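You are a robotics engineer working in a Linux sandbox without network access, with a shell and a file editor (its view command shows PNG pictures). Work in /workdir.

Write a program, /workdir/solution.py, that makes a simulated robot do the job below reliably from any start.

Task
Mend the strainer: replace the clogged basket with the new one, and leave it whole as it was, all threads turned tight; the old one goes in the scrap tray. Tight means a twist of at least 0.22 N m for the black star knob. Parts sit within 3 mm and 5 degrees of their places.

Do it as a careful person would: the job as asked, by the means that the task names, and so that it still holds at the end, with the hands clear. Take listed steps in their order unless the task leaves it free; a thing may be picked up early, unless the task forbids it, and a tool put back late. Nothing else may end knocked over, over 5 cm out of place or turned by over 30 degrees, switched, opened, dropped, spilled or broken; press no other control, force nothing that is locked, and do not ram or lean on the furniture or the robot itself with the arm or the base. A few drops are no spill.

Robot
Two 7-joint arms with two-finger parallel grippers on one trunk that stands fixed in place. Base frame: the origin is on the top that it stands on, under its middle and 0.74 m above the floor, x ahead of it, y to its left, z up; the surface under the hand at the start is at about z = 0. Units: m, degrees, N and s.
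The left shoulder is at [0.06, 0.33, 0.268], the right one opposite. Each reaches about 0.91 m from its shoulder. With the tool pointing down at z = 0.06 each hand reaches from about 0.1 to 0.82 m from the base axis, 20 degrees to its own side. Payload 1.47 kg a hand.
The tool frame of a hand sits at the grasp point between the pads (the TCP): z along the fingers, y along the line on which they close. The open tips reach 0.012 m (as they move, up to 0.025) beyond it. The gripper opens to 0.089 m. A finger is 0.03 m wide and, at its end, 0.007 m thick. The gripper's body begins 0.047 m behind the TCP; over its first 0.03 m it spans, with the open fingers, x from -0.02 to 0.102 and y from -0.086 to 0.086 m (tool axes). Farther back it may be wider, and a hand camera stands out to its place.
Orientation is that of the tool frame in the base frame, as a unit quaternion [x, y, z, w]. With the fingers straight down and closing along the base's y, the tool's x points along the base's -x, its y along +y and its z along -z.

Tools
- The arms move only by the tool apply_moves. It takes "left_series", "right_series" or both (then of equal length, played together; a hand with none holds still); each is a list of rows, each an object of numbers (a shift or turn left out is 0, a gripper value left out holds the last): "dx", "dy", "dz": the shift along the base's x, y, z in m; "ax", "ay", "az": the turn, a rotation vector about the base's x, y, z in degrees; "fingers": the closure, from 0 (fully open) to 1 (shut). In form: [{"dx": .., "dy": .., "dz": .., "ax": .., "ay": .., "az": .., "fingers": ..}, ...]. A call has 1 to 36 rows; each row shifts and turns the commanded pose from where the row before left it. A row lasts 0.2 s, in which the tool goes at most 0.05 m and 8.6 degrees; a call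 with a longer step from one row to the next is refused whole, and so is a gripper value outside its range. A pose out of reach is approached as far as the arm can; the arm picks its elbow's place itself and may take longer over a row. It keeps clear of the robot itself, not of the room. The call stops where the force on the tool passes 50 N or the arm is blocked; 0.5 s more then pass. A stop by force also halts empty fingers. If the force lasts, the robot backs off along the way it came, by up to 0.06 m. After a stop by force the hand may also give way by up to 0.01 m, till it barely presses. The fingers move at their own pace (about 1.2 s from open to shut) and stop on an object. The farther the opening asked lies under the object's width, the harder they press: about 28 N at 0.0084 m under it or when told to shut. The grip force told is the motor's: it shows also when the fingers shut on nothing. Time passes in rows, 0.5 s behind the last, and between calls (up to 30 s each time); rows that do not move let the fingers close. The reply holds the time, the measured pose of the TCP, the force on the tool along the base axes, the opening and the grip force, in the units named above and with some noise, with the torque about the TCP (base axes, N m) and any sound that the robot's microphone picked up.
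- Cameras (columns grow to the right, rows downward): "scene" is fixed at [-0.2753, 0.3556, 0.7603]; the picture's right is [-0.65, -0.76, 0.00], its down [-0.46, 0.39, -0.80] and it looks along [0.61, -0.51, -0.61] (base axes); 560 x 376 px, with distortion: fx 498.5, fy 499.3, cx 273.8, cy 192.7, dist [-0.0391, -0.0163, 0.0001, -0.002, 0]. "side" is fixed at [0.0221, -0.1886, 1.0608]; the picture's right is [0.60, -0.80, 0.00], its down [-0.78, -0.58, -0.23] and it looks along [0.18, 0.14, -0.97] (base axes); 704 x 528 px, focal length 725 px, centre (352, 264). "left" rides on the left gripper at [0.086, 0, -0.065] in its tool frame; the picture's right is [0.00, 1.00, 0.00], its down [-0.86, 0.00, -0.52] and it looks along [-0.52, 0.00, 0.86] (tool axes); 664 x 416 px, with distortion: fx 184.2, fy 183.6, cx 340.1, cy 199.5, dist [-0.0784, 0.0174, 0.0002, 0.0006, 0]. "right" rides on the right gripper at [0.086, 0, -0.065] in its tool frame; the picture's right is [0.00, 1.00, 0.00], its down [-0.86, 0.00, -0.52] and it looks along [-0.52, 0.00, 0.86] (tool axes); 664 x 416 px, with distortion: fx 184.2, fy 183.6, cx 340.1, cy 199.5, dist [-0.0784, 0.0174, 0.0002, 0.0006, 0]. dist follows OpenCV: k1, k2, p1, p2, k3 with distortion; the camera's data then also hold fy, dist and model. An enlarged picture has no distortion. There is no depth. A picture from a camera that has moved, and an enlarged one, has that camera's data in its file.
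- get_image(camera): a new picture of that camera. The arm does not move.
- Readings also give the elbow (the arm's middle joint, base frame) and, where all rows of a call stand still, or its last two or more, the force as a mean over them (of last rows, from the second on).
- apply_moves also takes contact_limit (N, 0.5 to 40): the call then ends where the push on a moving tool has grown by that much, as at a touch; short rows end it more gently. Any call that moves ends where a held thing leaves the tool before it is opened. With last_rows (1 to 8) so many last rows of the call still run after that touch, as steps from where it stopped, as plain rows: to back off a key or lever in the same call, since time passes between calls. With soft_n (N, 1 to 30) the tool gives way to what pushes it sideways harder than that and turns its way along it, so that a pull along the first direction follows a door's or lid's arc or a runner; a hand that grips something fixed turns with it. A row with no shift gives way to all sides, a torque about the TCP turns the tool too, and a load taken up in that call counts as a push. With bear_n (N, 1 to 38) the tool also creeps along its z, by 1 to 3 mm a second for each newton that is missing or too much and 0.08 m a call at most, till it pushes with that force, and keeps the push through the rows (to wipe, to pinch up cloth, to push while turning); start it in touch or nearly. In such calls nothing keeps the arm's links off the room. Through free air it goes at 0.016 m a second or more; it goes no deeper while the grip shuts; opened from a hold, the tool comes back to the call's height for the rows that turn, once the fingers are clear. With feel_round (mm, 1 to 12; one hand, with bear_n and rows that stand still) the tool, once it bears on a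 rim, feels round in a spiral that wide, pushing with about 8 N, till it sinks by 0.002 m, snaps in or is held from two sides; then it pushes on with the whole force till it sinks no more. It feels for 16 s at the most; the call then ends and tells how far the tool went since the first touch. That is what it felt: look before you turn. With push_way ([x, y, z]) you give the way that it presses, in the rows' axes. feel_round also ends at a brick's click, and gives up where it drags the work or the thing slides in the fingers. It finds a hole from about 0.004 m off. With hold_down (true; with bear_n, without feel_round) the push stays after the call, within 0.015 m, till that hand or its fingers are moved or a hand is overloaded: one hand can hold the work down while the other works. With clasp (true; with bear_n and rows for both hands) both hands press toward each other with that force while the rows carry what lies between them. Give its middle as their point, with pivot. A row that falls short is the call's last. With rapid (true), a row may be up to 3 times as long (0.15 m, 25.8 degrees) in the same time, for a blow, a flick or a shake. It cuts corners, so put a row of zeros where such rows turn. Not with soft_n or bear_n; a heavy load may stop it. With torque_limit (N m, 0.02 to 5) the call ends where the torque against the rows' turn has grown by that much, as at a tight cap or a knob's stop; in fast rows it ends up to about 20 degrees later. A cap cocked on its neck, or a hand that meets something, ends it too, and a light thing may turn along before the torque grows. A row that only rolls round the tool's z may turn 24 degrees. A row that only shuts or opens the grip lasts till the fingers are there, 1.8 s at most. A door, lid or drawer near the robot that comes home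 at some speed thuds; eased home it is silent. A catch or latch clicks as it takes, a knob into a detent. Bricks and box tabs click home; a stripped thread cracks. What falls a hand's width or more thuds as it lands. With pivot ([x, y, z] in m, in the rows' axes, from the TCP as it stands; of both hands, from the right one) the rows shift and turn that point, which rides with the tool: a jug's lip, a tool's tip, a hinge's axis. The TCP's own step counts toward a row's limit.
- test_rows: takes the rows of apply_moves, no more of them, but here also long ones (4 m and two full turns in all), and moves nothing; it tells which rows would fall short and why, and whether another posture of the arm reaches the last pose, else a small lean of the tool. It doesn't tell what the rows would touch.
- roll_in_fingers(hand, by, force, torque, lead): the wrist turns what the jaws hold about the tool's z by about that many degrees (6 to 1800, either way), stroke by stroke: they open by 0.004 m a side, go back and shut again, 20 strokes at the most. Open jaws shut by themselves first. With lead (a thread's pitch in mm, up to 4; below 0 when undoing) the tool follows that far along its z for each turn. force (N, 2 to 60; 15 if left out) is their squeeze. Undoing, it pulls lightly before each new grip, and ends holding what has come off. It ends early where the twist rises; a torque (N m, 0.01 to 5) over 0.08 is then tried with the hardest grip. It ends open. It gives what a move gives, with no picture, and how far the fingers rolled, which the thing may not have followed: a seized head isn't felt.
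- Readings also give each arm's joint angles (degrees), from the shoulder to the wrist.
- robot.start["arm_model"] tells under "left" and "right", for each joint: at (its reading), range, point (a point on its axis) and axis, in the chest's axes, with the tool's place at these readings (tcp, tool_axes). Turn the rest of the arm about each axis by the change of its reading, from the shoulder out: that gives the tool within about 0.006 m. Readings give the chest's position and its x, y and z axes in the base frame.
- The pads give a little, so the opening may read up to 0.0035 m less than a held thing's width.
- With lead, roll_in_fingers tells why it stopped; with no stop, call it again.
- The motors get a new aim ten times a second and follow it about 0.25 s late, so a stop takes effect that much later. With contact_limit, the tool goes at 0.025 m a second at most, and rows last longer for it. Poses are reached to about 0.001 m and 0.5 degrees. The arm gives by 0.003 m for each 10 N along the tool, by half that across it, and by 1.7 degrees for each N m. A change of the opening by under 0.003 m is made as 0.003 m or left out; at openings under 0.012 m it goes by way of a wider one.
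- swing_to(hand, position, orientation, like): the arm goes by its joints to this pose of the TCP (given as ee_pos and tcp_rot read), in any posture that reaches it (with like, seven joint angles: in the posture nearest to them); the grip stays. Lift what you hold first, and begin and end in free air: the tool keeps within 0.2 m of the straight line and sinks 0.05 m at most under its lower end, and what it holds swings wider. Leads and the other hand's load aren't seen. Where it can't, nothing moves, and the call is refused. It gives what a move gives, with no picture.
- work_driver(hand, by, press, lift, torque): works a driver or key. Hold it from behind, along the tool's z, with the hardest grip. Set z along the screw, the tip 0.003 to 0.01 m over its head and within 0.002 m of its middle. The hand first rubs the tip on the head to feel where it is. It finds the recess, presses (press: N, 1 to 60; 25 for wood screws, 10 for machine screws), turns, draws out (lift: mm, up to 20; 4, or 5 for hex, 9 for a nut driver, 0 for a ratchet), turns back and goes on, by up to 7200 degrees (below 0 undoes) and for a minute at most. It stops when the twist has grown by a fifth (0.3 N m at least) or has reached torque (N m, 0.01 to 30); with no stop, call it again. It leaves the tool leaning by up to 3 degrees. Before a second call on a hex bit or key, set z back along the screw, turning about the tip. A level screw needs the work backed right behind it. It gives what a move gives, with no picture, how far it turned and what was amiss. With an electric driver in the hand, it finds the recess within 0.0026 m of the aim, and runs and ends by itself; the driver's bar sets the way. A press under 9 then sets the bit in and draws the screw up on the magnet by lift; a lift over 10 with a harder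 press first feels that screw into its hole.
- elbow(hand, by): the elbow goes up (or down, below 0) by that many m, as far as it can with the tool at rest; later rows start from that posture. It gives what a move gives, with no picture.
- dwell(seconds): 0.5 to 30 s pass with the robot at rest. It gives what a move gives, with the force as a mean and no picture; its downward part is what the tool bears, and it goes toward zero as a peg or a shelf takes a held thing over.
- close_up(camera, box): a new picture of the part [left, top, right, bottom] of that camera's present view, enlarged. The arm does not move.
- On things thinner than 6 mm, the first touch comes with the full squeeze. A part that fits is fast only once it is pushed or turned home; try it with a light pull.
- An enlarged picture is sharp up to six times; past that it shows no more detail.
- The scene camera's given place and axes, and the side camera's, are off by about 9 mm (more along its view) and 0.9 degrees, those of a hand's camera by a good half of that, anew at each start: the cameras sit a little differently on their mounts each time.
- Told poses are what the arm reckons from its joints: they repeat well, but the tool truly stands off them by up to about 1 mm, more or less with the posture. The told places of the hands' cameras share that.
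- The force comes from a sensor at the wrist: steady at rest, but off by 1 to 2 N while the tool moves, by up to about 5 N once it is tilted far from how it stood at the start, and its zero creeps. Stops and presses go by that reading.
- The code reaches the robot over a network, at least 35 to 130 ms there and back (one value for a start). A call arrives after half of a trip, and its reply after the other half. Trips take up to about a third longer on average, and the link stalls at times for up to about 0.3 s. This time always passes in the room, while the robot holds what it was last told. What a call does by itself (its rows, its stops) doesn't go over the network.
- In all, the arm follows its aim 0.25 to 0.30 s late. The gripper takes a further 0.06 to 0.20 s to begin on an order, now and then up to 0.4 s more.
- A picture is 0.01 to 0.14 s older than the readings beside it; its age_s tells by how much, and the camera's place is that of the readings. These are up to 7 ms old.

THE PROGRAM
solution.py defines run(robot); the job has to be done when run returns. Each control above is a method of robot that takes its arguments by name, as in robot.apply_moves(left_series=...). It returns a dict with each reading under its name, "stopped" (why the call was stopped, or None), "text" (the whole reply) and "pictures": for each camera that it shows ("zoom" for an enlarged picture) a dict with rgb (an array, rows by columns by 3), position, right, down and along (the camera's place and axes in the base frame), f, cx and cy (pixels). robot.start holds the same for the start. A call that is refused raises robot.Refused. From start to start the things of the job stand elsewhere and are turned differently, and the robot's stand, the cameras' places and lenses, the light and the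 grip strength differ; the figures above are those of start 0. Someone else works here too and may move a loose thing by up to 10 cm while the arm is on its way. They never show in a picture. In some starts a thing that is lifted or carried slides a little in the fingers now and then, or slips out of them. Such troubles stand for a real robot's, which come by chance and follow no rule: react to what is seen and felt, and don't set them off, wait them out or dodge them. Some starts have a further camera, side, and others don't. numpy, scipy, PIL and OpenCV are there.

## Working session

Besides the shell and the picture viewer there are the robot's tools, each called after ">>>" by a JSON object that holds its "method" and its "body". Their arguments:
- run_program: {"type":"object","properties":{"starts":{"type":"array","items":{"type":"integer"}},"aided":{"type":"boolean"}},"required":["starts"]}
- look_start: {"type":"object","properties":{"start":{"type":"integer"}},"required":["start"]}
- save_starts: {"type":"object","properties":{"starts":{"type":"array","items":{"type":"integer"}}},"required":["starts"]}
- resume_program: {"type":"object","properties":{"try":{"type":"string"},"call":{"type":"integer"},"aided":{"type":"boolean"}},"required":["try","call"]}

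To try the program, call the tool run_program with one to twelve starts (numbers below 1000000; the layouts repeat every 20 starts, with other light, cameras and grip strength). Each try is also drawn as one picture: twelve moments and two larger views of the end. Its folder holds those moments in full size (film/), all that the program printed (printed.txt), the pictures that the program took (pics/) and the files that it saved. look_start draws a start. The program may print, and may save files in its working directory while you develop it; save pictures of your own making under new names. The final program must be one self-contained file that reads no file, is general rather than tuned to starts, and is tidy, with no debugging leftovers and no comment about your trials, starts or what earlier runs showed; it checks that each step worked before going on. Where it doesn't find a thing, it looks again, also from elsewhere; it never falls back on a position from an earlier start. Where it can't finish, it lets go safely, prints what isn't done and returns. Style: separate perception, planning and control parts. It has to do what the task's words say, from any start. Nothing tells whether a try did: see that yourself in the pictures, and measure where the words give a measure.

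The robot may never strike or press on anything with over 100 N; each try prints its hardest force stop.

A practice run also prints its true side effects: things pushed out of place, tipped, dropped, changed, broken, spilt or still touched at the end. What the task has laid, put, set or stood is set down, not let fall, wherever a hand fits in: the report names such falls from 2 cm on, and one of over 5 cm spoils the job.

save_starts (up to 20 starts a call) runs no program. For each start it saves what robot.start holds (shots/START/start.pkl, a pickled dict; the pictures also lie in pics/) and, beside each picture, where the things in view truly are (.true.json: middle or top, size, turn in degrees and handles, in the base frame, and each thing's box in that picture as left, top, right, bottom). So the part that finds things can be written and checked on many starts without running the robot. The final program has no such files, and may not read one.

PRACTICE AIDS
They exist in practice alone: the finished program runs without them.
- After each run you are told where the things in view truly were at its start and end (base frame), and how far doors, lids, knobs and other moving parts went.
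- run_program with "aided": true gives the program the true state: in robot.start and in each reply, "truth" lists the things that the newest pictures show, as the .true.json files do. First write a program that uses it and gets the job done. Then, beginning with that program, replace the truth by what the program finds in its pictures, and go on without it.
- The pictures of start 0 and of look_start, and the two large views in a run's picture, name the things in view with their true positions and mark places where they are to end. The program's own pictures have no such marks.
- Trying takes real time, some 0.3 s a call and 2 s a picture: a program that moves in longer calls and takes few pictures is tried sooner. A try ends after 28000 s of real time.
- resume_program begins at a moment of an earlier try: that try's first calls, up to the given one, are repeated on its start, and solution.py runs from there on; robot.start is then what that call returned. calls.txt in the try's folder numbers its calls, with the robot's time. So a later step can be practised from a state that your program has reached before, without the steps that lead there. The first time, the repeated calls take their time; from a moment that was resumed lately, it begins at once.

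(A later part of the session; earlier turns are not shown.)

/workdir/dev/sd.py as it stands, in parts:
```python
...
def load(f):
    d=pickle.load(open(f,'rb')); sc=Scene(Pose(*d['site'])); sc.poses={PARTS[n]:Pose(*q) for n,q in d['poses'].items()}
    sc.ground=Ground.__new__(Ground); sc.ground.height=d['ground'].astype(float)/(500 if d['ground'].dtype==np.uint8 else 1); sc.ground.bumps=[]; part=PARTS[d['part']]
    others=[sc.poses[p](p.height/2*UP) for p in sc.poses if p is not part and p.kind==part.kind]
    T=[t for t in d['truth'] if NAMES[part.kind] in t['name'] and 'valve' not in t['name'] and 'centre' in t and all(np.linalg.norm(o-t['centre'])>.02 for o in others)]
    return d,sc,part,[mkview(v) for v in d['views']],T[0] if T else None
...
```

>>> {"method": "run_program", "body": {"starts": [700,701,702,703,704,705,706,707,708,709,710,711]}}

```text
start 700: the program ran to its end; ended at 997 s after 624 calls; force stops 0; side effects: none; picture: runs/041_start700/film.png
truly, at the start (base frame, m): new basket middle [0.293, 0.031, 0.036], turned 72.0 degrees; bell cover middle [0.148, 0.007, 0.098], turned -45.0 degrees; yellow clamp bar middle [0.148, 0.007, 0.158], turned -45.0 degrees; black star knob middle [0.103, 0.052, 0.175], turned -45.0 degrees; black star knob middle [0.194, -0.038, 0.175], turned -45.0 degrees; scrap tray top [0.403, -0.219, 0.004], turned -45.0 degrees; leaflet middle [0.417, 0.198, 0.133], turned -63.0 degrees; scrap tray middle [0.403, -0.219, 0.02], turned -45.0 degrees
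truly, at the end (base frame, m): new basket middle [0.148, 0.007, 0.066], turned 103.0 degrees; magnet plug middle [0.149, 0.007, 0.106], turned -151.0 degrees; bell cover middle [0.148, 0.008, 0.098], turned -45.0 degrees; yellow clamp bar middle [0.148, 0.007, 0.158], turned -45.0 degrees; black star knob middle [0.103, 0.052, 0.175], turned -74.0 degrees; black star knob middle [0.194, -0.038, 0.175], turned 168.0 degrees; clogged basket middle [0.403, -0.219, 0.04], turned -45.0 degrees; scrap tray top [0.403, -0.219, 0.004], turned -45.0 degrees; leaflet middle [0.417, 0.198, 0.133], turned -63.0 degrees
The strainer is mended, and the clogged basket is in the scrap tray.

start 701: the program ran to its end; ended at 1384 s after 861 calls; force stops 0; side effects: none; picture: runs/041_start701/film.png
truly, at the start (base frame, m): new basket middle [0.151, -0.197, 0.036], turned 54.0 degrees; bell cover middle [0.26, -0.15, 0.098], turned -90.0 degrees; yellow clamp bar middle [0.26, -0.15, 0.158], turned -90.0 degrees; black star knob middle [0.26, -0.086, 0.175], turned -90.0 degrees; black star knob middle [0.26, -0.214, 0.175], turned -90.0 degrees; scrap tray top [0.28, -0.49, 0.004], turned -90.0 degrees; leaflet middle [0.513, -0.054, 0.133], turned -92.0 degrees; scrap tray middle [0.28, -0.49, 0.02], turned -90.0 degrees
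truly, at the end (base frame, m): new basket middle [0.26, -0.15, 0.066], turned -141.0 degrees; bell cover middle [0.26, -0.15, 0.098], turned -91.0 degrees; yellow clamp bar middle [0.26, -0.15, 0.158], turned -91.0 degrees; black star knob middle [0.26, -0.086, 0.175], turned 127.0 degrees; black star knob middle [0.26, -0.214, 0.175], turned 64.0 degrees; clogged basket middle [0.289, -0.507, 0.04], turned 12.0 degrees; scrap tray top [0.28, -0.491, 0.004], turned -90.0 degrees
The strainer is mended, and the clogged basket is in the scrap tray.

start 702: the program ran to its end; ended at 907 s after 566 calls; force stops 0; side effects: none; picture: runs/041_start702/film.png
truly, at the start (base frame, m): new basket middle [0.218, -0.002, 0.036], turned -47.0 degrees; bell cover middle [0.31, -0.1, 0.098], turned -90.0 degrees; yellow clamp bar middle [0.31, -0.1, 0.158], turned -90.0 degrees; black star knob middle [0.31, -0.036, 0.175], turned -90.0 degrees; black star knob middle [0.31, -0.164, 0.175], turned -90.0 degrees; scrap tray top [0.33, -0.44, 0.004], turned -90.0 degrees; scrap tray middle [0.33, -0.44, 0.02], turned -90.0 degrees; leaflet middle [0.583, -0.138, 0.133], turned -82.0 degrees
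truly, at the end (base frame, m): new basket middle [0.31, -0.1, 0.066], turned -121.0 degrees; bell cover middle [0.311, -0.1, 0.098], turned -90.0 degrees; yellow clamp bar middle [0.31, -0.1, 0.158], turned -91.0 degrees; black star knob middle [0.31, -0.036, 0.175], turned 121.0 degrees; black star knob middle [0.31, -0.164, 0.175], turned 123.0 degrees; clogged basket middle [0.33, -0.44, 0.04], turned -90.0 degrees; scrap tray top [0.33, -0.44, 0.004], turned -90.0 degrees; scrap tray middle [0.33, -0.44, 0.02], turned -90.0 degrees; leaflet middle [0.583, -0.138, 0.133], turned -82.0 degrees
The strainer is mended, and the clogged basket is in the scrap tray.

start 703: the program ran to its end; ended at 950 s after 616 calls; force stops 0; side effects: none; picture: runs/041_start703/film.png
truly, at the start (base frame, m): new basket middle [0.199, -0.241, 0.036], turned -33.0 degrees; bell cover middle [0.26, -0.05, 0.098], turned -90.0 degrees; yellow clamp bar middle [0.26, -0.05, 0.158], turned -90.0 degrees; black star knob middle [0.26, 0.014, 0.175], turned -90.0 degrees; black star knob middle [0.26, -0.114, 0.175], turned -90.0 degrees; scrap tray top [0.28, -0.39, 0.004], turned -90.0 degrees; leaflet middle [0.502, -0.025, 0.133], turned -79.0 degrees
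truly, at the end (base frame, m): new basket middle [0.26, -0.05, 0.066], turned -109.0 degrees; bell cover middle [0.26, -0.051, 0.098], turned -91.0 degrees; yellow clamp bar middle [0.26, -0.049, 0.158], turned -90.0 degrees; black star knob middle [0.26, 0.014, 0.175], turned 122.0 degrees; black star knob middle [0.26, -0.114, 0.175], turned 122.0 degrees; clogged basket middle [0.28, -0.39, 0.04], turned 0.0 degrees; scrap tray top [0.28, -0.39, 0.004], turned -90.0 degrees; scrap tray middle [0.28, -0.39, 0.02], turned -90.0 degrees
The strainer is mended, and the clogged basket is in the scrap tray.

start 704: the program ran to its end; ended at 879 s after 560 calls; force stops 0; side effects: none; picture: runs/041_start704/film.png
truly, at the start (base frame, m): new basket middle [0.502, 0.174, 0.036], turned 94.0 degrees; bell cover middle [0.5, -0.01, 0.098], turned 180.0 degrees; yellow clamp bar middle [0.5, -0.01, 0.158], turned 180.0 degrees; black star knob middle [0.564, -0.01, 0.175], turned -180.0 degrees; black star knob middle [0.436, -0.01, 0.175], turned -180.0 degrees; scrap tray top [0.16, -0.03, 0.004], turned 180.0 degrees; leaflet middle [0.514, -0.257, 0.076], turned 161.0 degrees
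truly, at the end (base frame, m): new basket middle [0.5, -0.01, 0.066], turned 113.0 degrees; bell cover middle [0.501, -0.011, 0.098], turned 180.0 degrees; yellow clamp bar middle [0.5, -0.01, 0.158], turned 180.0 degrees; black star knob middle [0.564, -0.01, 0.175], turned 32.0 degrees; black star knob middle [0.436, -0.01, 0.175], turned 33.0 degrees; clogged basket middle [0.161, -0.029, 0.04], turned 165.0 degrees; scrap tray top [0.16, -0.03, 0.004], turned -180.0 degrees; leaflet middle [0.514, -0.257, 0.076], turned 161.0 degrees
The strainer is mended, and the clogged basket is in the scrap tray.

start 705: the program ran to its end; ended at 919 s after 588 calls; force stops 0; side effects: none; picture: runs/041_start705/film.png
truly, at the start (base frame, m): new basket middle [0.244, 0.096, 0.036], turned 46.0 degrees; bell cover middle [0.361, 0.205, 0.098], turned -135.0 degrees; yellow clamp bar middle [0.361, 0.205, 0.158], turned -135.0 degrees; black star knob middle [0.406, 0.25, 0.175], turned -135.0 degrees; black star knob middle [0.315, 0.16, 0.175], turned -135.0 degrees; scrap tray top [0.134, -0.05, 0.004], turned -135.0 degrees; leaflet middle [0.563, 0.019, 0.133], turned -127.0 degrees; red-plugged valve body middle [0.399, 0.506, 0.027], turned -122.0 degrees
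truly, at the end (base frame, m): new basket middle [0.36, 0.205, 0.066], turned 61.0 degrees; magnet plug middle [0.362, 0.205, 0.106], turned -135.0 degrees; bell cover middle [0.361, 0.206, 0.098], turned 120.0 degrees; yellow clamp bar middle [0.361, 0.205, 0.158], turned -135.0 degrees; black star knob middle [0.406, 0.25, 0.175], turned 77.0 degrees; black star knob middle [0.315, 0.16, 0.175], turned -162.0 degrees; clogged basket middle [0.135, -0.049, 0.04], turned -135.0 degrees; scrap tray top [0.134, -0.05, 0.004], turned -135.0 degrees
The strainer is mended, and the clogged basket is in the scrap tray.

start 706: the program ran to its end; ended at 1060 s after 673 calls; force stops 0; side effects: none; picture: runs/041_start706/film.png
truly, at the start (base frame, m): new basket middle [0.31, 0.041, 0.036], turned -107.0 degrees; bell cover middle [0.148, 0.007, 0.098], turned -45.0 degrees; yellow clamp bar middle [0.148, 0.007, 0.158], turned -45.0 degrees; black star knob middle [0.103, 0.052, 0.175], turned -45.0 degrees; black star knob middle [0.194, -0.038, 0.175], turned -45.0 degrees; scrap tray top [0.366, -0.137, 0.004], turned 115.0 degrees; leaflet middle [0.347, 0.332, 0.133], turned -47.0 degrees; scrap tray middle [0.366, -0.137, 0.02], turned 115.0 degrees
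truly, at the end (base frame, m): new basket middle [0.149, 0.007, 0.066], turned 149.0 degrees; magnet plug middle [0.149, 0.007, 0.106], turned -45.0 degrees; bell cover middle [0.149, 0.008, 0.098], turned -45.0 degrees; yellow clamp bar middle [0.148, 0.008, 0.158], turned -45.0 degrees; black star knob middle [0.103, 0.052, 0.175], turned 110.0 degrees; black star knob middle [0.194, -0.038, 0.175], turned -177.0 degrees; clogged basket middle [0.362, -0.142, 0.04], turned -66.0 degrees; scrap tray top [0.366, -0.137, 0.004], turned 115.0 degrees; scrap tray middle [0.366, -0.137, 0.02], turned 115.0 degrees
The strainer is mended, and the clogged basket is in the scrap tray.

start 707: the program ran to its end; ended at 947 s after 592 calls; force stops 0; side effects: none; picture: runs/041_start707/film.png
truly, at the start (base frame, m): new basket middle [0.186, -0.146, 0.036], turned 99.0 degrees; bell cover middle [0.31, -0.1, 0.098], turned -90.0 degrees; yellow clamp bar middle [0.31, -0.1, 0.158], turned -90.0 degrees; black star knob middle [0.31, -0.036, 0.175], turned -90.0 degrees; black star knob middle [0.31, -0.164, 0.175], turned -90.0 degrees; scrap tray top [0.33, -0.44, 0.004], turned -90.0 degrees; scrap tray middle [0.33, -0.44, 0.02], turned -90.0 degrees; leaflet middle [0.522, 0.015, 0.133], turned -90.0 degrees
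truly, at the end (base frame, m): new basket middle [0.311, -0.099, 0.066], turned 99.0 degrees; bell cover middle [0.311, -0.098, 0.098], turned -89.0 degrees; yellow clamp bar middle [0.31, -0.099, 0.158], turned -90.0 degrees; black star knob middle [0.31, -0.036, 0.175], turned 107.0 degrees; black star knob middle [0.31, -0.164, 0.175], turned 125.0 degrees; clogged basket middle [0.33, -0.44, 0.04], turned -90.0 degrees; scrap tray top [0.33, -0.44, 0.004], turned -90.0 degrees; scrap tray middle [0.33, -0.44, 0.02], turned -90.0 degrees
The strainer is mended, and the clogged basket is in the scrap tray.

start 708: the program ran to its end; ended at 912 s after 559 calls; force stops 0; side effects: none; picture: runs/041_start708/film.png
truly, at the start (base frame, m): new basket middle [0.314, -0.295, 0.036], turned 113.0 degrees; bell cover middle [0.31, -0.1, 0.098], turned -90.0 degrees; yellow clamp bar middle [0.31, -0.1, 0.158], turned -90.0 degrees; black star knob middle [0.31, -0.036, 0.175], turned -90.0 degrees; black star knob middle [0.31, -0.164, 0.175], turned -90.0 degrees; scrap tray top [0.33, -0.44, 0.004], turned -90.0 degrees; scrap tray middle [0.33, -0.44, 0.02], turned -90.0 degrees
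truly, at the end (base frame, m): new basket middle [0.311, -0.099, 0.066], turned 112.0 degrees; bell cover middle [0.311, -0.099, 0.098], turned -91.0 degrees; yellow clamp bar middle [0.31, -0.099, 0.158], turned -90.0 degrees; black star knob middle [0.31, -0.036, 0.175], turned 122.0 degrees; black star knob middle [0.31, -0.164, 0.175], turned 126.0 degrees; clogged basket middle [0.331, -0.439, 0.04], turned -90.0 degrees; scrap tray top [0.33, -0.44, 0.004], turned -90.0 degrees; scrap tray middle [0.33, -0.44, 0.02], turned -90.0 degrees
The strainer is mended, and the clogged basket is in the scrap tray.

start 709: the program ran to its end; ended at 1044 s after 691 calls; force stops 0; side effects: none; picture: runs/041_start709/film.png
truly, at the start (base frame, m): new basket middle [0.004, -0.223, 0.036], turned 40.0 degrees; bell cover middle [0.21, -0.1, 0.098], turned -90.0 degrees; yellow clamp bar middle [0.21, -0.1, 0.158], turned -90.0 degrees; black star knob middle [0.21, -0.036, 0.175], turned -90.0 degrees; black star knob middle [0.21, -0.164, 0.175], turned -90.0 degrees; scrap tray top [0.26, -0.338, 0.004], turned -23.0 degrees; leaflet middle [0.535, -0.109, 0.133], turned -100.0 degrees; scrap tray middle [0.26, -0.338, 0.02], turned -23.0 degrees
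truly, at the end (base frame, m): new basket middle [0.21, -0.101, 0.066], turned 41.0 degrees; bell cover middle [0.21, -0.099, 0.098], turned -90.0 degrees; yellow clamp bar middle [0.211, -0.1, 0.158], turned -90.0 degrees; black star knob middle [0.21, -0.036, 0.175], turned 122.0 degrees; black star knob middle [0.21, -0.164, 0.175], turned 2.0 degrees; clogged basket middle [0.296, -0.33, 0.04], turned -91.0 degrees; scrap tray top [0.26, -0.338, 0.004], turned -23.0 degrees
The strainer is mended, and the clogged basket is in the scrap tray.

start 710: the program ran to its end; ended at 910 s after 577 calls; force stops 0; side effects: none; picture: runs/041_start710/film.png
truly, at the start (base frame, m): new basket middle [0.483, -0.104, 0.036], turned 118.0 degrees; bell cover middle [0.5, 0.01, 0.098], turned 0.0 degrees; yellow clamp bar middle [0.5, 0.01, 0.158], turned 0.0 degrees; black star knob middle [0.436, 0.01, 0.175], turned 0.0 degrees; black star knob middle [0.564, 0.01, 0.175], turned 0.0 degrees; scrap tray top [0.701, 0.071, 0.004], turned -139.0 degrees
truly, at the end (base frame, m): new basket middle [0.501, 0.009, 0.066], turned 117.0 degrees; bell cover middle [0.5, 0.009, 0.098], turned 0.0 degrees; yellow clamp bar middle [0.5, 0.01, 0.158], turned 0.0 degrees; black star knob middle [0.436, 0.01, 0.175], turned -146.0 degrees; black star knob middle [0.564, 0.01, 0.175], turned -146.0 degrees; clogged basket middle [0.694, 0.079, 0.04], turned 0.0 degrees; scrap tray top [0.701, 0.071, 0.004], turned -139.0 degrees; leaflet middle [0.551, 0.354, 0.133], turned -2.0 degrees
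The strainer is mended, and the clogged basket is in the scrap tray.

start 711: the program ran to its end; ended at 918 s after 591 calls; force stops 0; side effects: none; picture: runs/041_start711/film.png
truly, at the start (base frame, m): new basket middle [0.665, -0.04, 0.036], turned 168.0 degrees; bell cover middle [0.5, -0.01, 0.098], turned 180.0 degrees; yellow clamp bar middle [0.5, -0.01, 0.158], turned 180.0 degrees; black star knob middle [0.564, -0.01, 0.175], turned -180.0 degrees; black star knob middle [0.436, -0.01, 0.175], turned -180.0 degrees; scrap tray top [0.16, -0.03, 0.004], turned 180.0 degrees
truly, at the end (base frame, m): new basket middle [0.5, -0.009, 0.066], turned 108.0 degrees; bell cover middle [0.5, -0.01, 0.098], turned -180.0 degrees; yellow clamp bar middle [0.501, -0.009, 0.158], turned 180.0 degrees; black star knob middle [0.564, -0.01, 0.175], turned 34.0 degrees; black star knob middle [0.436, -0.01, 0.175], turned 33.0 degrees; clogged basket middle [0.161, -0.03, 0.04], turned 165.0 degrees; scrap tray top [0.16, -0.03, 0.004], turned 180.0 degrees
The strainer is mended, and the clogged basket is in the scrap tray.
```

```bash
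cd /workdir; ls runs/041_start701; cut -d' ' -f4- runs/041_start701/calls.txt | sort | uniq -c; cat runs/041_start701/printed.txt; ls runs/041_start701/pics | wc -l; for d in runs/041*; do echo $d $(ls $d/pics | grep -c "_left.png\|_right.png") $(grep -c swing_to $d/calls.txt); done
```

```text
calls.txt
film
film.png
pics
printed.txt
solution.py
    619 apply_moves
     89 close_up
      1 elbow
     11 get_image
     13 swing_to
    117 test_rows
The strainer is mended, and the clogged basket is in the scrap tray.
208
runs/041_start700 8 4
runs/041_start701 13 13
runs/041_start702 7 4
runs/041_start703 7 5
runs/041_start704 7 4
runs/041_start705 8 5
runs/041_start706 11 11
runs/041_start707 7 4
runs/041_start708 7 4
runs/041_start709 10 11
runs/041_start710 7 4
runs/041_start711 7 4
```

View /workdir/runs/041_start701/film.png

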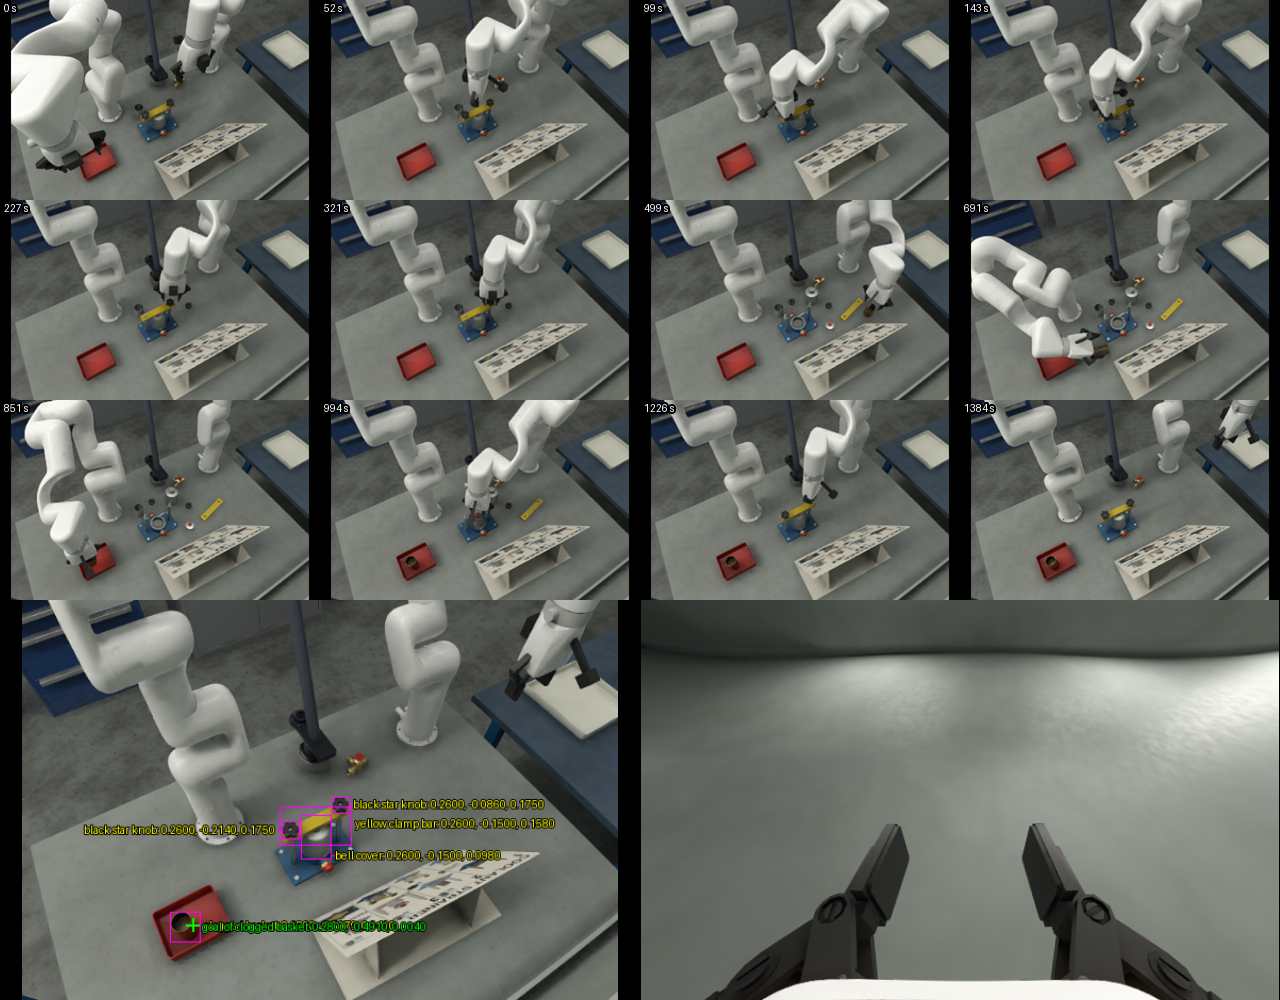

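>>> {"method": "run_program", "body": {"starts": [712,713,714,715,716,717,718,719,720,721,726,729]}}

```text
start 712: the program ran to its end; ended at 890 s after 592 calls; force stops 0; side effects: none; picture: runs/042_start712/film.png
truly, at the start (base frame, m): new basket middle [0.605, 0.138, 0.036], turned -148.0 degrees; bell cover middle [0.5, 0.01, 0.098], turned 0.0 degrees; yellow clamp bar middle [0.5, 0.01, 0.158], turned 0.0 degrees; black star knob middle [0.436, 0.01, 0.175], turned 0.0 degrees; black star knob middle [0.564, 0.01, 0.175], turned 0.0 degrees; scrap tray top [0.758, 0.05, 0.004], turned 97.0 degrees; red-plugged valve body middle [0.26, -0.176, 0.027], turned 13.0 degrees
truly, at the end (base frame, m): new basket middle [0.501, 0.009, 0.066], turned -102.0 degrees; bell cover middle [0.5, 0.009, 0.098], turned 0.0 degrees; yellow clamp bar middle [0.499, 0.009, 0.158], turned 0.0 degrees; black star knob middle [0.436, 0.01, 0.175], turned -148.0 degrees; black star knob middle [0.564, 0.01, 0.175], turned -145.0 degrees; clogged basket middle [0.747, 0.049, 0.04], turned 15.0 degrees; scrap tray top [0.758, 0.05, 0.004], turned 97.0 degrees; leaflet middle [0.589, 0.307, 0.133], turned -2.0 degrees
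The strainer is mended, and the clogged basket is in the scrap tray.

start 713: the program ran to its end; ended at 935 s after 597 calls; force stops 0; side effects: none; picture: runs/042_start713/film.png
truly, at the start (base frame, m): new basket middle [0.701, 0.107, 0.036], turned 78.0 degrees; bell cover middle [0.5, 0.01, 0.098], turned 0.0 degrees; yellow clamp bar middle [0.5, 0.01, 0.158], turned 0.0 degrees; black star knob middle [0.436, 0.01, 0.175], turned 0.0 degrees; black star knob middle [0.564, 0.01, 0.175], turned 0.0 degrees; scrap tray top [0.84, 0.03, 0.004], turned 0.0 degrees; red-plugged valve body middle [0.26, -0.176, 0.027], turned 13.0 degrees; leaflet middle [0.444, 0.36, 0.133], turned -10.0 degrees
truly, at the end (base frame, m): new basket middle [0.5, 0.009, 0.066], turned 79.0 degrees; bell cover middle [0.501, 0.009, 0.098], turned 0.0 degrees; yellow clamp bar middle [0.5, 0.009, 0.158], turned 0.0 degrees; black star knob middle [0.436, 0.01, 0.175], turned -148.0 degrees; black star knob middle [0.564, 0.01, 0.175], turned -87.0 degrees; clogged basket middle [0.812, 0.038, 0.04], turned -135.0 degrees; scrap tray top [0.84, 0.03, 0.004], turned 0.0 degrees; leaflet middle [0.444, 0.36, 0.133], turned -10.0 degrees
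The strainer is mended, and the clogged basket is in the scrap tray.

start 714: the program ran to its end; ended at 1028 s after 683 calls; force stops 0; side effects: none; picture: runs/042_start714/film.png
truly, at the start (base frame, m): new basket middle [0.298, -0.209, 0.036], turned 161.0 degrees; bell cover middle [0.26, -0.05, 0.098], turned -90.0 degrees; yellow clamp bar middle [0.26, -0.05, 0.158], turned -90.0 degrees; black star knob middle [0.26, 0.014, 0.175], turned -90.0 degrees; black star knob middle [0.26, -0.114, 0.175], turned -90.0 degrees; scrap tray top [0.28, -0.39, 0.004], turned -90.0 degrees; leaflet middle [0.559, -0.091, 0.133], turned -107.0 degrees; scrap tray middle [0.28, -0.39, 0.02], turned -90.0 degrees
truly, at the end (base frame, m): new basket middle [0.261, -0.051, 0.066], turned 146.0 degrees; bell cover middle [0.261, -0.05, 0.098], turned -90.0 degrees; yellow clamp bar middle [0.261, -0.05, 0.158], turned -90.0 degrees; black star knob middle [0.26, 0.014, 0.175], turned 122.0 degrees; black star knob middle [0.26, -0.114, 0.175], turned 122.0 degrees; clogged basket middle [0.279, -0.39, 0.04], turned -30.0 degrees; scrap tray top [0.28, -0.39, 0.004], turned -90.0 degrees
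The strainer is mended, and the clogged basket is in the scrap tray.

start 715: the program ran to its end; ended at 901 s after 579 calls; force stops 0; side effects: none; picture: runs/042_start715/film.png
truly, at the start (base frame, m): new basket middle [0.399, -0.277, 0.036], turned -68.0 degrees; bell cover middle [0.26, -0.05, 0.098], turned -90.0 degrees; yellow clamp bar middle [0.26, -0.05, 0.158], turned -90.0 degrees; black star knob middle [0.26, 0.014, 0.175], turned -90.0 degrees; black star knob middle [0.26, -0.114, 0.175], turned -90.0 degrees; scrap tray top [0.28, -0.39, 0.004], turned -90.0 degrees; scrap tray middle [0.28, -0.39, 0.02], turned -90.0 degrees; leaflet middle [0.505, 0.064, 0.133], turned -73.0 degrees
truly, at the end (base frame, m): new basket middle [0.259, -0.05, 0.066], turned -146.0 degrees; bell cover middle [0.261, -0.05, 0.098], turned -90.0 degrees; yellow clamp bar middle [0.261, -0.049, 0.158], turned -90.0 degrees; black star knob middle [0.26, 0.014, 0.175], turned 123.0 degrees; black star knob middle [0.26, -0.114, 0.175], turned 60.0 degrees; clogged basket middle [0.283, -0.39, 0.04], turned 60.0 degrees; scrap tray top [0.28, -0.39, 0.004], turned -90.0 degrees; scrap tray middle [0.28, -0.39, 0.02], turned -90.0 degrees
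The strainer is mended, and the clogged basket is in the scrap tray.

start 716: the program ran to its end; ended at 907 s after 581 calls; force stops 0; side effects: none; picture: runs/042_start716/film.png
truly, at the start (base frame, m): new basket middle [0.354, -0.307, 0.036], turned -128.0 degrees; bell cover middle [0.31, -0.1, 0.098], turned -90.0 degrees; yellow clamp bar middle [0.31, -0.1, 0.158], turned -90.0 degrees; black star knob middle [0.31, -0.036, 0.175], turned -90.0 degrees; black star knob middle [0.31, -0.164, 0.175], turned -90.0 degrees; scrap tray top [0.33, -0.44, 0.004], turned -90.0 degrees; leaflet middle [0.545, 0.016, 0.133], turned -102.0 degrees
truly, at the end (base frame, m): new basket middle [0.311, -0.1, 0.066], turned -128.0 degrees; bell cover middle [0.31, -0.099, 0.098], turned -89.0 degrees; yellow clamp bar middle [0.31, -0.1, 0.158], turned -90.0 degrees; black star knob middle [0.31, -0.036, 0.175], turned 121.0 degrees; black star knob middle [0.31, -0.164, 0.175], turned 120.0 degrees; clogged basket middle [0.33, -0.439, 0.04], turned -90.0 degrees; scrap tray top [0.33, -0.44, 0.004], turned -90.0 degrees; scrap tray middle [0.33, -0.44, 0.02], turned -90.0 degrees
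The strainer is mended, and the clogged basket is in the scrap tray.

start 717: the program ran to its end; ended at 880 s after 592 calls; force stops 0; side effects: none; picture: runs/042_start717/film.png
truly, at the start (base frame, m): new basket middle [0.673, -0.096, 0.036], turned 16.0 degrees; bell cover middle [0.5, 0.01, 0.098], turned 0.0 degrees; yellow clamp bar middle [0.5, 0.01, 0.158], turned 0.0 degrees; black star knob middle [0.436, 0.01, 0.175], turned 0.0 degrees; black star knob middle [0.564, 0.01, 0.175], turned 0.0 degrees; scrap tray top [0.84, 0.03, 0.004], turned 0.0 degrees; leaflet middle [0.574, 0.353, 0.133], turned -3.0 degrees
truly, at the end (base frame, m): new basket middle [0.5, 0.009, 0.066], turned 31.0 degrees; bell cover middle [0.5, 0.01, 0.098], turned 0.0 degrees; yellow clamp bar middle [0.501, 0.01, 0.158], turned 1.0 degrees; black star knob middle [0.436, 0.01, 0.175], turned -148.0 degrees; black star knob middle [0.564, 0.01, 0.175], turned -146.0 degrees; clogged basket middle [0.811, 0.01, 0.04], turned -106.0 degrees; scrap tray top [0.84, 0.03, 0.004], turned 0.0 degrees; red-plugged valve body middle [0.26, -0.176, 0.027], turned 13.0 degrees
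The strainer is mended, and the clogged basket is in the scrap tray.

start 718: the program ran to its end; ended at 913 s after 571 calls; force stops 0; side effects: none; picture: runs/042_start718/film.png
truly, at the start (base frame, m): new basket middle [0.41, -0.129, 0.036], turned 117.0 degrees; bell cover middle [0.26, -0.05, 0.098], turned -90.0 degrees; yellow clamp bar middle [0.26, -0.05, 0.158], turned -90.0 degrees; black star knob middle [0.26, 0.014, 0.175], turned -90.0 degrees; black star knob middle [0.26, -0.114, 0.175], turned -90.0 degrees; scrap tray top [0.283, -0.31, 0.004], turned -20.0 degrees; leaflet middle [0.612, 0.066, 0.133], turned -82.0 degrees; scrap tray middle [0.283, -0.31, 0.02], turned -20.0 degrees
truly, at the end (base frame, m): new basket middle [0.26, -0.051, 0.066], turned 132.0 degrees; bell cover middle [0.26, -0.05, 0.098], turned -90.0 degrees; yellow clamp bar middle [0.261, -0.051, 0.158], turned -90.0 degrees; black star knob middle [0.26, 0.014, 0.175], turned 123.0 degrees; black star knob middle [0.26, -0.114, 0.175], turned 118.0 degrees; clogged basket middle [0.289, -0.292, 0.04], turned -90.0 degrees; scrap tray top [0.283, -0.31, 0.004], turned -20.0 degrees
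The strainer is mended, and the clogged basket is in the scrap tray.

start 719: the program ran to its end; ended at 892 s after 562 calls; force stops 0; side effects: none; picture: runs/042_start719/film.png
truly, at the start (base frame, m): new basket middle [0.301, -0.028, 0.036], turned -168.0 degrees; bell cover middle [0.361, 0.205, 0.098], turned -135.0 degrees; yellow clamp bar middle [0.361, 0.205, 0.158], turned -135.0 degrees; black star knob middle [0.406, 0.25, 0.175], turned -135.0 degrees; black star knob middle [0.315, 0.16, 0.175], turned -135.0 degrees; scrap tray top [0.134, -0.05, 0.004], turned -135.0 degrees; scrap tray middle [0.134, -0.05, 0.02], turned -135.0 degrees
truly, at the end (base frame, m): new basket middle [0.361, 0.206, 0.066], turned -108.0 degrees; bell cover middle [0.361, 0.205, 0.098], turned -135.0 degrees; yellow clamp bar middle [0.36, 0.206, 0.158], turned -135.0 degrees; black star knob middle [0.406, 0.25, 0.175], turned 78.0 degrees; black star knob middle [0.315, 0.16, 0.175], turned 81.0 degrees; clogged basket middle [0.134, -0.049, 0.04], turned -105.0 degrees; scrap tray top [0.134, -0.05, 0.004], turned -135.0 degrees
The strainer is mended, and the clogged basket is in the scrap tray.

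start 720: the program ran to its end; ended at 1028 s after 615 calls; force stops 0; side effects: none; picture: runs/042_start720/film.png
truly, at the start (base frame, m): new basket middle [0.293, 0.031, 0.036], turned 72.0 degrees; bell cover middle [0.148, 0.007, 0.098], turned -45.0 degrees; yellow clamp bar middle [0.148, 0.007, 0.158], turned -45.0 degrees; black star knob middle [0.103, 0.052, 0.175], turned -45.0 degrees; black star knob middle [0.194, -0.038, 0.175], turned -45.0 degrees; scrap tray top [0.403, -0.219, 0.004], turned -45.0 degrees; leaflet middle [0.417, 0.198, 0.133], turned -63.0 degrees; scrap tray middle [0.403, -0.219, 0.02], turned -45.0 degrees
truly, at the end (base frame, m): new basket middle [0.149, 0.006, 0.066], turned -107.0 degrees; bell cover middle [0.148, 0.006, 0.098], turned -45.0 degrees; yellow clamp bar middle [0.148, 0.007, 0.158], turned -45.0 degrees; black star knob middle [0.103, 0.052, 0.175], turned 48.0 degrees; black star knob middle [0.194, -0.038, 0.175], turned 170.0 degrees; clogged basket middle [0.404, -0.219, 0.04], turned -45.0 degrees; scrap tray top [0.403, -0.219, 0.004], turned -45.0 degrees; scrap tray middle [0.403, -0.219, 0.02], turned -45.0 degrees
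The strainer is mended, and the clogged basket is in the scrap tray.

start 721: the program ran to its end; ended at 1209 s after 776 calls; force stops 0; side effects: none; picture: runs/042_start721/film.png
truly, at the start (base frame, m): new basket middle [0.151, -0.197, 0.036], turned 54.0 degrees; bell cover middle [0.26, -0.15, 0.098], turned -90.0 degrees; yellow clamp bar middle [0.26, -0.15, 0.158], turned -90.0 degrees; black star knob middle [0.26, -0.086, 0.175], turned -90.0 degrees; black star knob middle [0.26, -0.214, 0.175], turned -90.0 degrees; scrap tray top [0.28, -0.49, 0.004], turned -90.0 degrees; scrap tray middle [0.28, -0.49, 0.02], turned -90.0 degrees; leaflet middle [0.513, -0.054, 0.133], turned -92.0 degrees
truly, at the end (base frame, m): new basket middle [0.261, -0.151, 0.066], turned 122.0 degrees; bell cover middle [0.261, -0.15, 0.098], turned -91.0 degrees; yellow clamp bar middle [0.26, -0.151, 0.158], turned -90.0 degrees; black star knob middle [0.26, -0.086, 0.175], turned 123.0 degrees; black star knob middle [0.26, -0.214, 0.175], turned 67.0 degrees; clogged basket middle [0.311, -0.513, 0.04], turned -44.0 degrees; scrap tray top [0.285, -0.496, 0.004], turned -88.0 degrees
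The strainer is mended, and the clogged basket is in the scrap tray.

start 726: the program ran to its end; ended at 993 s after 628 calls; force stops 0; side effects: none; picture: runs/042_start726/film.png
truly, at the start (base frame, m): new basket middle [0.31, 0.041, 0.036], turned -107.0 degrees; bell cover middle [0.148, 0.007, 0.098], turned -45.0 degrees; yellow clamp bar middle [0.148, 0.007, 0.158], turned -45.0 degrees; black star knob middle [0.103, 0.052, 0.175], turned -45.0 degrees; black star knob middle [0.194, -0.038, 0.175], turned -45.0 degrees; scrap tray top [0.366, -0.137, 0.004], turned 115.0 degrees; scrap tray middle [0.366, -0.137, 0.02], turned 115.0 degrees; leaflet middle [0.347, 0.332, 0.133], turned -47.0 degrees
truly, at the end (base frame, m): new basket middle [0.149, 0.008, 0.066], turned -106.0 degrees; bell cover middle [0.149, 0.008, 0.098], turned -45.0 degrees; yellow clamp bar middle [0.149, 0.008, 0.158], turned -45.0 degrees; black star knob middle [0.103, 0.052, 0.175], turned 167.0 degrees; black star knob middle [0.194, -0.038, 0.175], turned 168.0 degrees; clogged basket middle [0.365, -0.138, 0.04], turned -45.0 degrees; scrap tray top [0.366, -0.137, 0.004], turned 115.0 degrees; scrap tray middle [0.366, -0.137, 0.02], turned 115.0 degrees
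The strainer is mended, and the clogged basket is in the scrap tray.

start 729: the program ran to its end; ended at 1086 s after 688 calls; force stops 0; side effects: none; picture: runs/042_start729/film.png
truly, at the start (base frame, m): new basket middle [0.004, -0.223, 0.036], turned 40.0 degrees; bell cover middle [0.21, -0.1, 0.098], turned -90.0 degrees; yellow clamp bar middle [0.21, -0.1, 0.158], turned -90.0 degrees; black star knob middle [0.21, -0.036, 0.175], turned -90.0 degrees; black star knob middle [0.21, -0.164, 0.175], turned -90.0 degrees; scrap tray top [0.26, -0.338, 0.004], turned -23.0 degrees; leaflet middle [0.535, -0.109, 0.133], turned -100.0 degrees; scrap tray middle [0.26, -0.338, 0.02], turned -23.0 degrees
truly, at the end (base frame, m): new basket middle [0.21, -0.1, 0.066], turned 87.0 degrees; bell cover middle [0.21, -0.1, 0.098], turned -90.0 degrees; yellow clamp bar middle [0.21, -0.1, 0.158], turned -90.0 degrees; black star knob middle [0.21, -0.036, 0.175], turned 121.0 degrees; black star knob middle [0.21, -0.164, 0.175], turned -114.0 degrees; clogged basket middle [0.295, -0.33, 0.04], turned -90.0 degrees; scrap tray top [0.26, -0.338, 0.004], turned -23.0 degrees
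The strainer is mended, and the clogged basket is in the scrap tray.
```

```bash
cd /workdir; head -3 runs/042_start721/calls.txt; ls runs/042_start721/pics | head -8; python3 - <<'E'
import glob,re
code={'apply_moves':'m','close_up':'z','get_image':'I','swing_to':'S','test_rows':'t','elbow':'e','dwell':'d'}
for d in sorted(glob.glob('/workdir/runs/04[12]_*')):
    rows=[l.split() for l in open(d+'/calls.txt') if l.strip()]
    rows=[r for r in rows if r[-1] in code]
    s=''.join(code[r[-1]] for r in rows)
    out=[]
    for m in re.finditer('I',s):
        i=m.start()
        if float(rows[i][1])>120 and not s[i+1:i+2]=='z': out.append(f"{rows[i][0]}@{float(rows[i][1]):.0f}:{s[i-16:i+1]}")
    print(d[-3:],out)
E
```

```text
1 3.4 s swing_to
2 6.9 s swing_to
3 7.0 s get_image
000_left.json
000_left.png
000_right.json
000_right.png
000_scene.json
000_scene.png
000_side.json
000_side.png
700 ['334@543:mmztmmmzmmmmtmmmI']
701 ['341@567:mmmzmtmmmmmmtmmmI', '368@607:tmmmztmmzmmmtmmmI', '426@706:mtmmmmmtmmmStmmmI']
702 []
703 []
704 []
705 ['351@549:tmmmztmmmzmmmmtmI']
706 ['370@596:SSStmmmzmmmmtmmmI']
707 []
708 []
709 []
710 []
711 []
712 []
713 []
714 ['484@712:mmztmmmzmmmmtmmmI']
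715 []
716 []
717 []
718 []
719 []
720 []
721 ['382@616:tmmmStmmmmmmtmmmI', '469@726:mmmtmmmzmmmmtmmmI']
726 []
729 []
```

View /workdir/runs/042_start721/film.png

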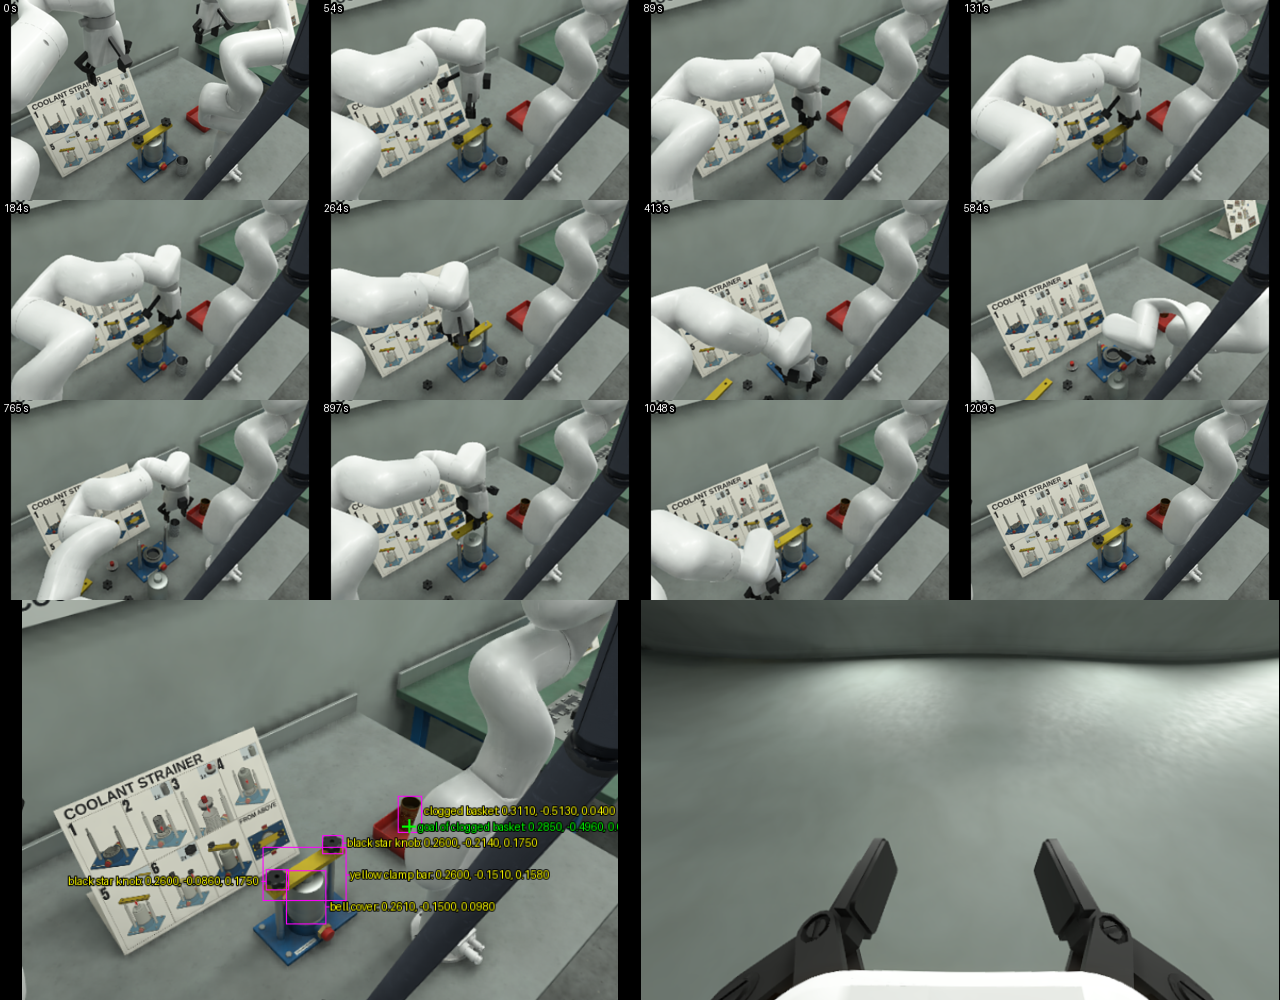

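```bash
cd /workdir && cat > /tmp/s.py <<'E'
import glob,re,cv2,numpy as np
code={'apply_moves':'m','close_up':'z','get_image':'I','swing_to':'S','test_rows':'t','elbow':'e','dwell':'d'}
tiles=[]
for d in sorted(glob.glob('/workdir/runs/04[12]_*')):
    rows=[l.split() for l in open(d+'/calls.txt') if l.strip()]
    rows=[r for r in rows if r[-1] in code]
    s=''.join(code[r[-1]] for r in rows)
    pics=sorted(p for p in glob.glob(d+'/pics/*.png') if '/000_' not in p)
    shots=[i for i,c in enumerate(s) if c in 'zI']
    print(d[-3:],len(pics),len(shots),end='; ')
    for k,i in enumerate(shots):
        if s[i]=='I' and float(rows[i][1])>120 and s[i+1]!='z':
            for j in (k-2,k-1,k+1,k+2):
                im=cv2.resize(cv2.imread(pics[j]),(200,125),interpolation=cv2.INTER_AREA)
                cv2.putText(im,f'{d[-3:]} c{rows[shots[j]][0]}',(2,12),0,.45,(0,255,255),1); tiles.append(im)
while len(tiles)%8: tiles.append(0*tiles[0])
cv2.imwrite('/workdir/v/t.png',np.vstack([np.hstack(tiles[i:i+8]) for i in range(0,len(tiles),8)]))
E
python3 /tmp/s.py
```

```text
700 71 71; 701 100 100; 702 64 64; 703 71 71; 704 63 63; 705 68 68; 706 78 78; 707 68 68; 708 64 64; 709 73 73; 710 63 63; 711 67 67; 712 67 67; 713 68 68; 714 85 85; 715 67 67; 716 67 67; 717 67 67; 718 66 66; 719 63 63; 720 63 63; 721 92 92; 726 63 63; 729 73 73; 
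```

View /workdir/v/t.png

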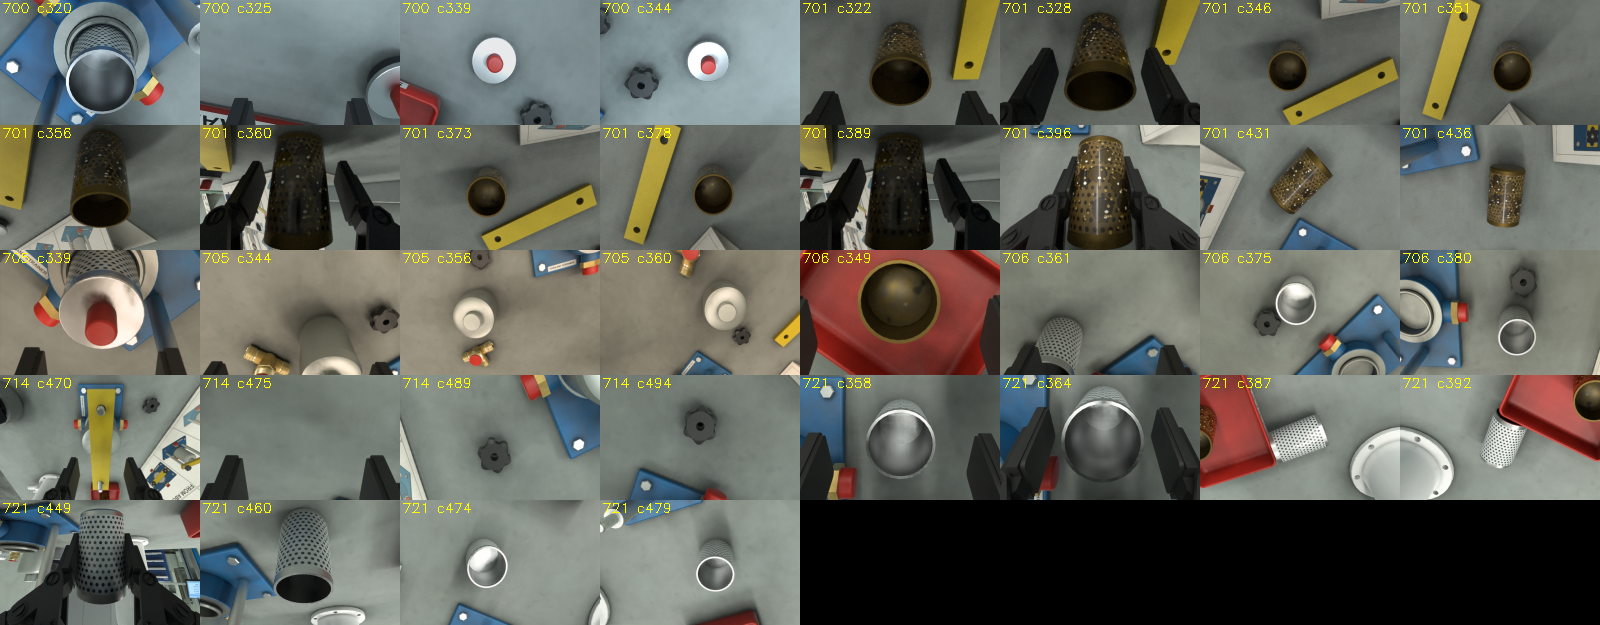

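```bash
cd /workdir && cat > /tmp/s2.py <<'E'
import glob,json,cv2,numpy as np
code={'apply_moves':'m','close_up':'z','get_image':'I','swing_to':'S','test_rows':'t','elbow':'e','dwell':'d'}
tiles=[]
for d in sorted(glob.glob('/workdir/runs/04[12]_*')):
    rows=[l.split() for l in open(d+'/calls.txt') if l.strip()]
    rows=[r for r in rows if r[-1] in code]
    s=''.join(code[r[-1]] for r in rows)
    pics=sorted(p for p in glob.glob(d+'/pics/*.png') if '/000_' not in p)
    shots=[i for i,c in enumerate(s) if c in 'zI']
    z=[json.load(open(p[:-3]+'json'))['position'][2] for p in pics]
    high=[abs(v-.365)<.004 for v in z]
    for k,i in enumerate(shots):
        if s[i]=='z' and high[k] and not high[k-1] and float(rows[i][1])>120:
            print(d[-3:],rows[i][:2],s[i-18:i+1])
            for j in (k-2,k-1,k,k+1):
                im=cv2.resize(cv2.imread(pics[j]),(200,125),interpolation=cv2.INTER_AREA)
                cv2.putText(im,f'{d[-3:]} c{rows[shots[j]][0]}',(2,12),0,.45,(0,255,255),1); tiles.append(im)
while len(tiles)%8 or not tiles: tiles.append(np.zeros((125,200,3),np.uint8))
cv2.imwrite('/workdir/v/t.png',np.vstack([np.hstack(tiles[i:i+8]) for i in range(0,len(tiles),8)]))
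E
python3 /tmp/s2.py; cmp solution.py keep/final_041.py && cmp solution.py runs/042_start729/solution.py && echo same
```

```text
706 ['292', '480.1'] tmmmmzmtmmmmmmtmmmz
711 ['277', '448.4'] mztmmzmtmmmmmmtmmmz
714 ['196', '346.3'] tmmmmzmtmmmmmmtmmmz
716 ['215', '375.3'] mztmmmmzmtmmmmtmmmz
718 ['318', '516.0'] mmmmmtmmmzmmmmtmmmz
same
```

View /workdir/v/t.png

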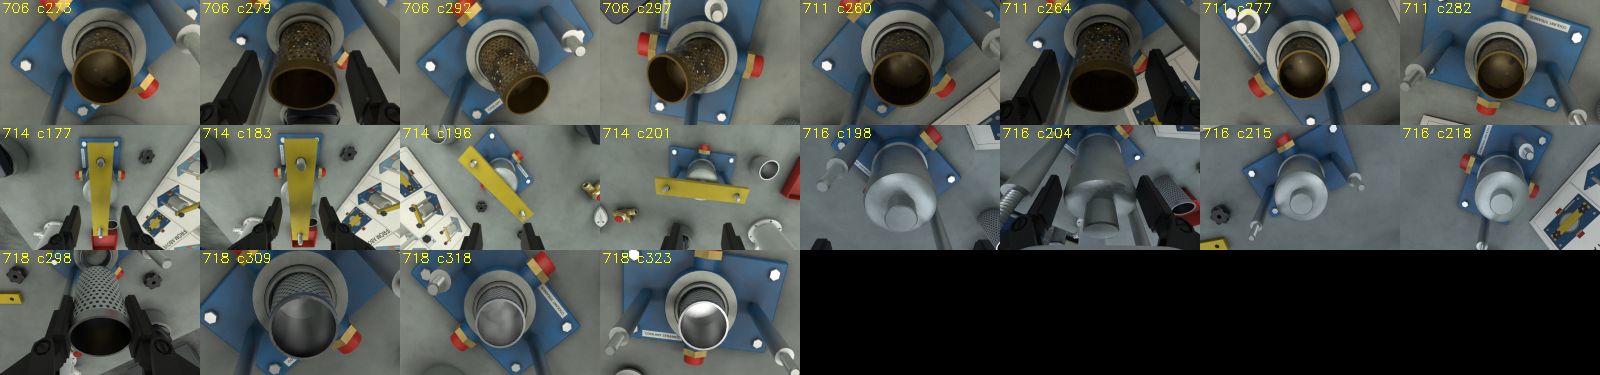

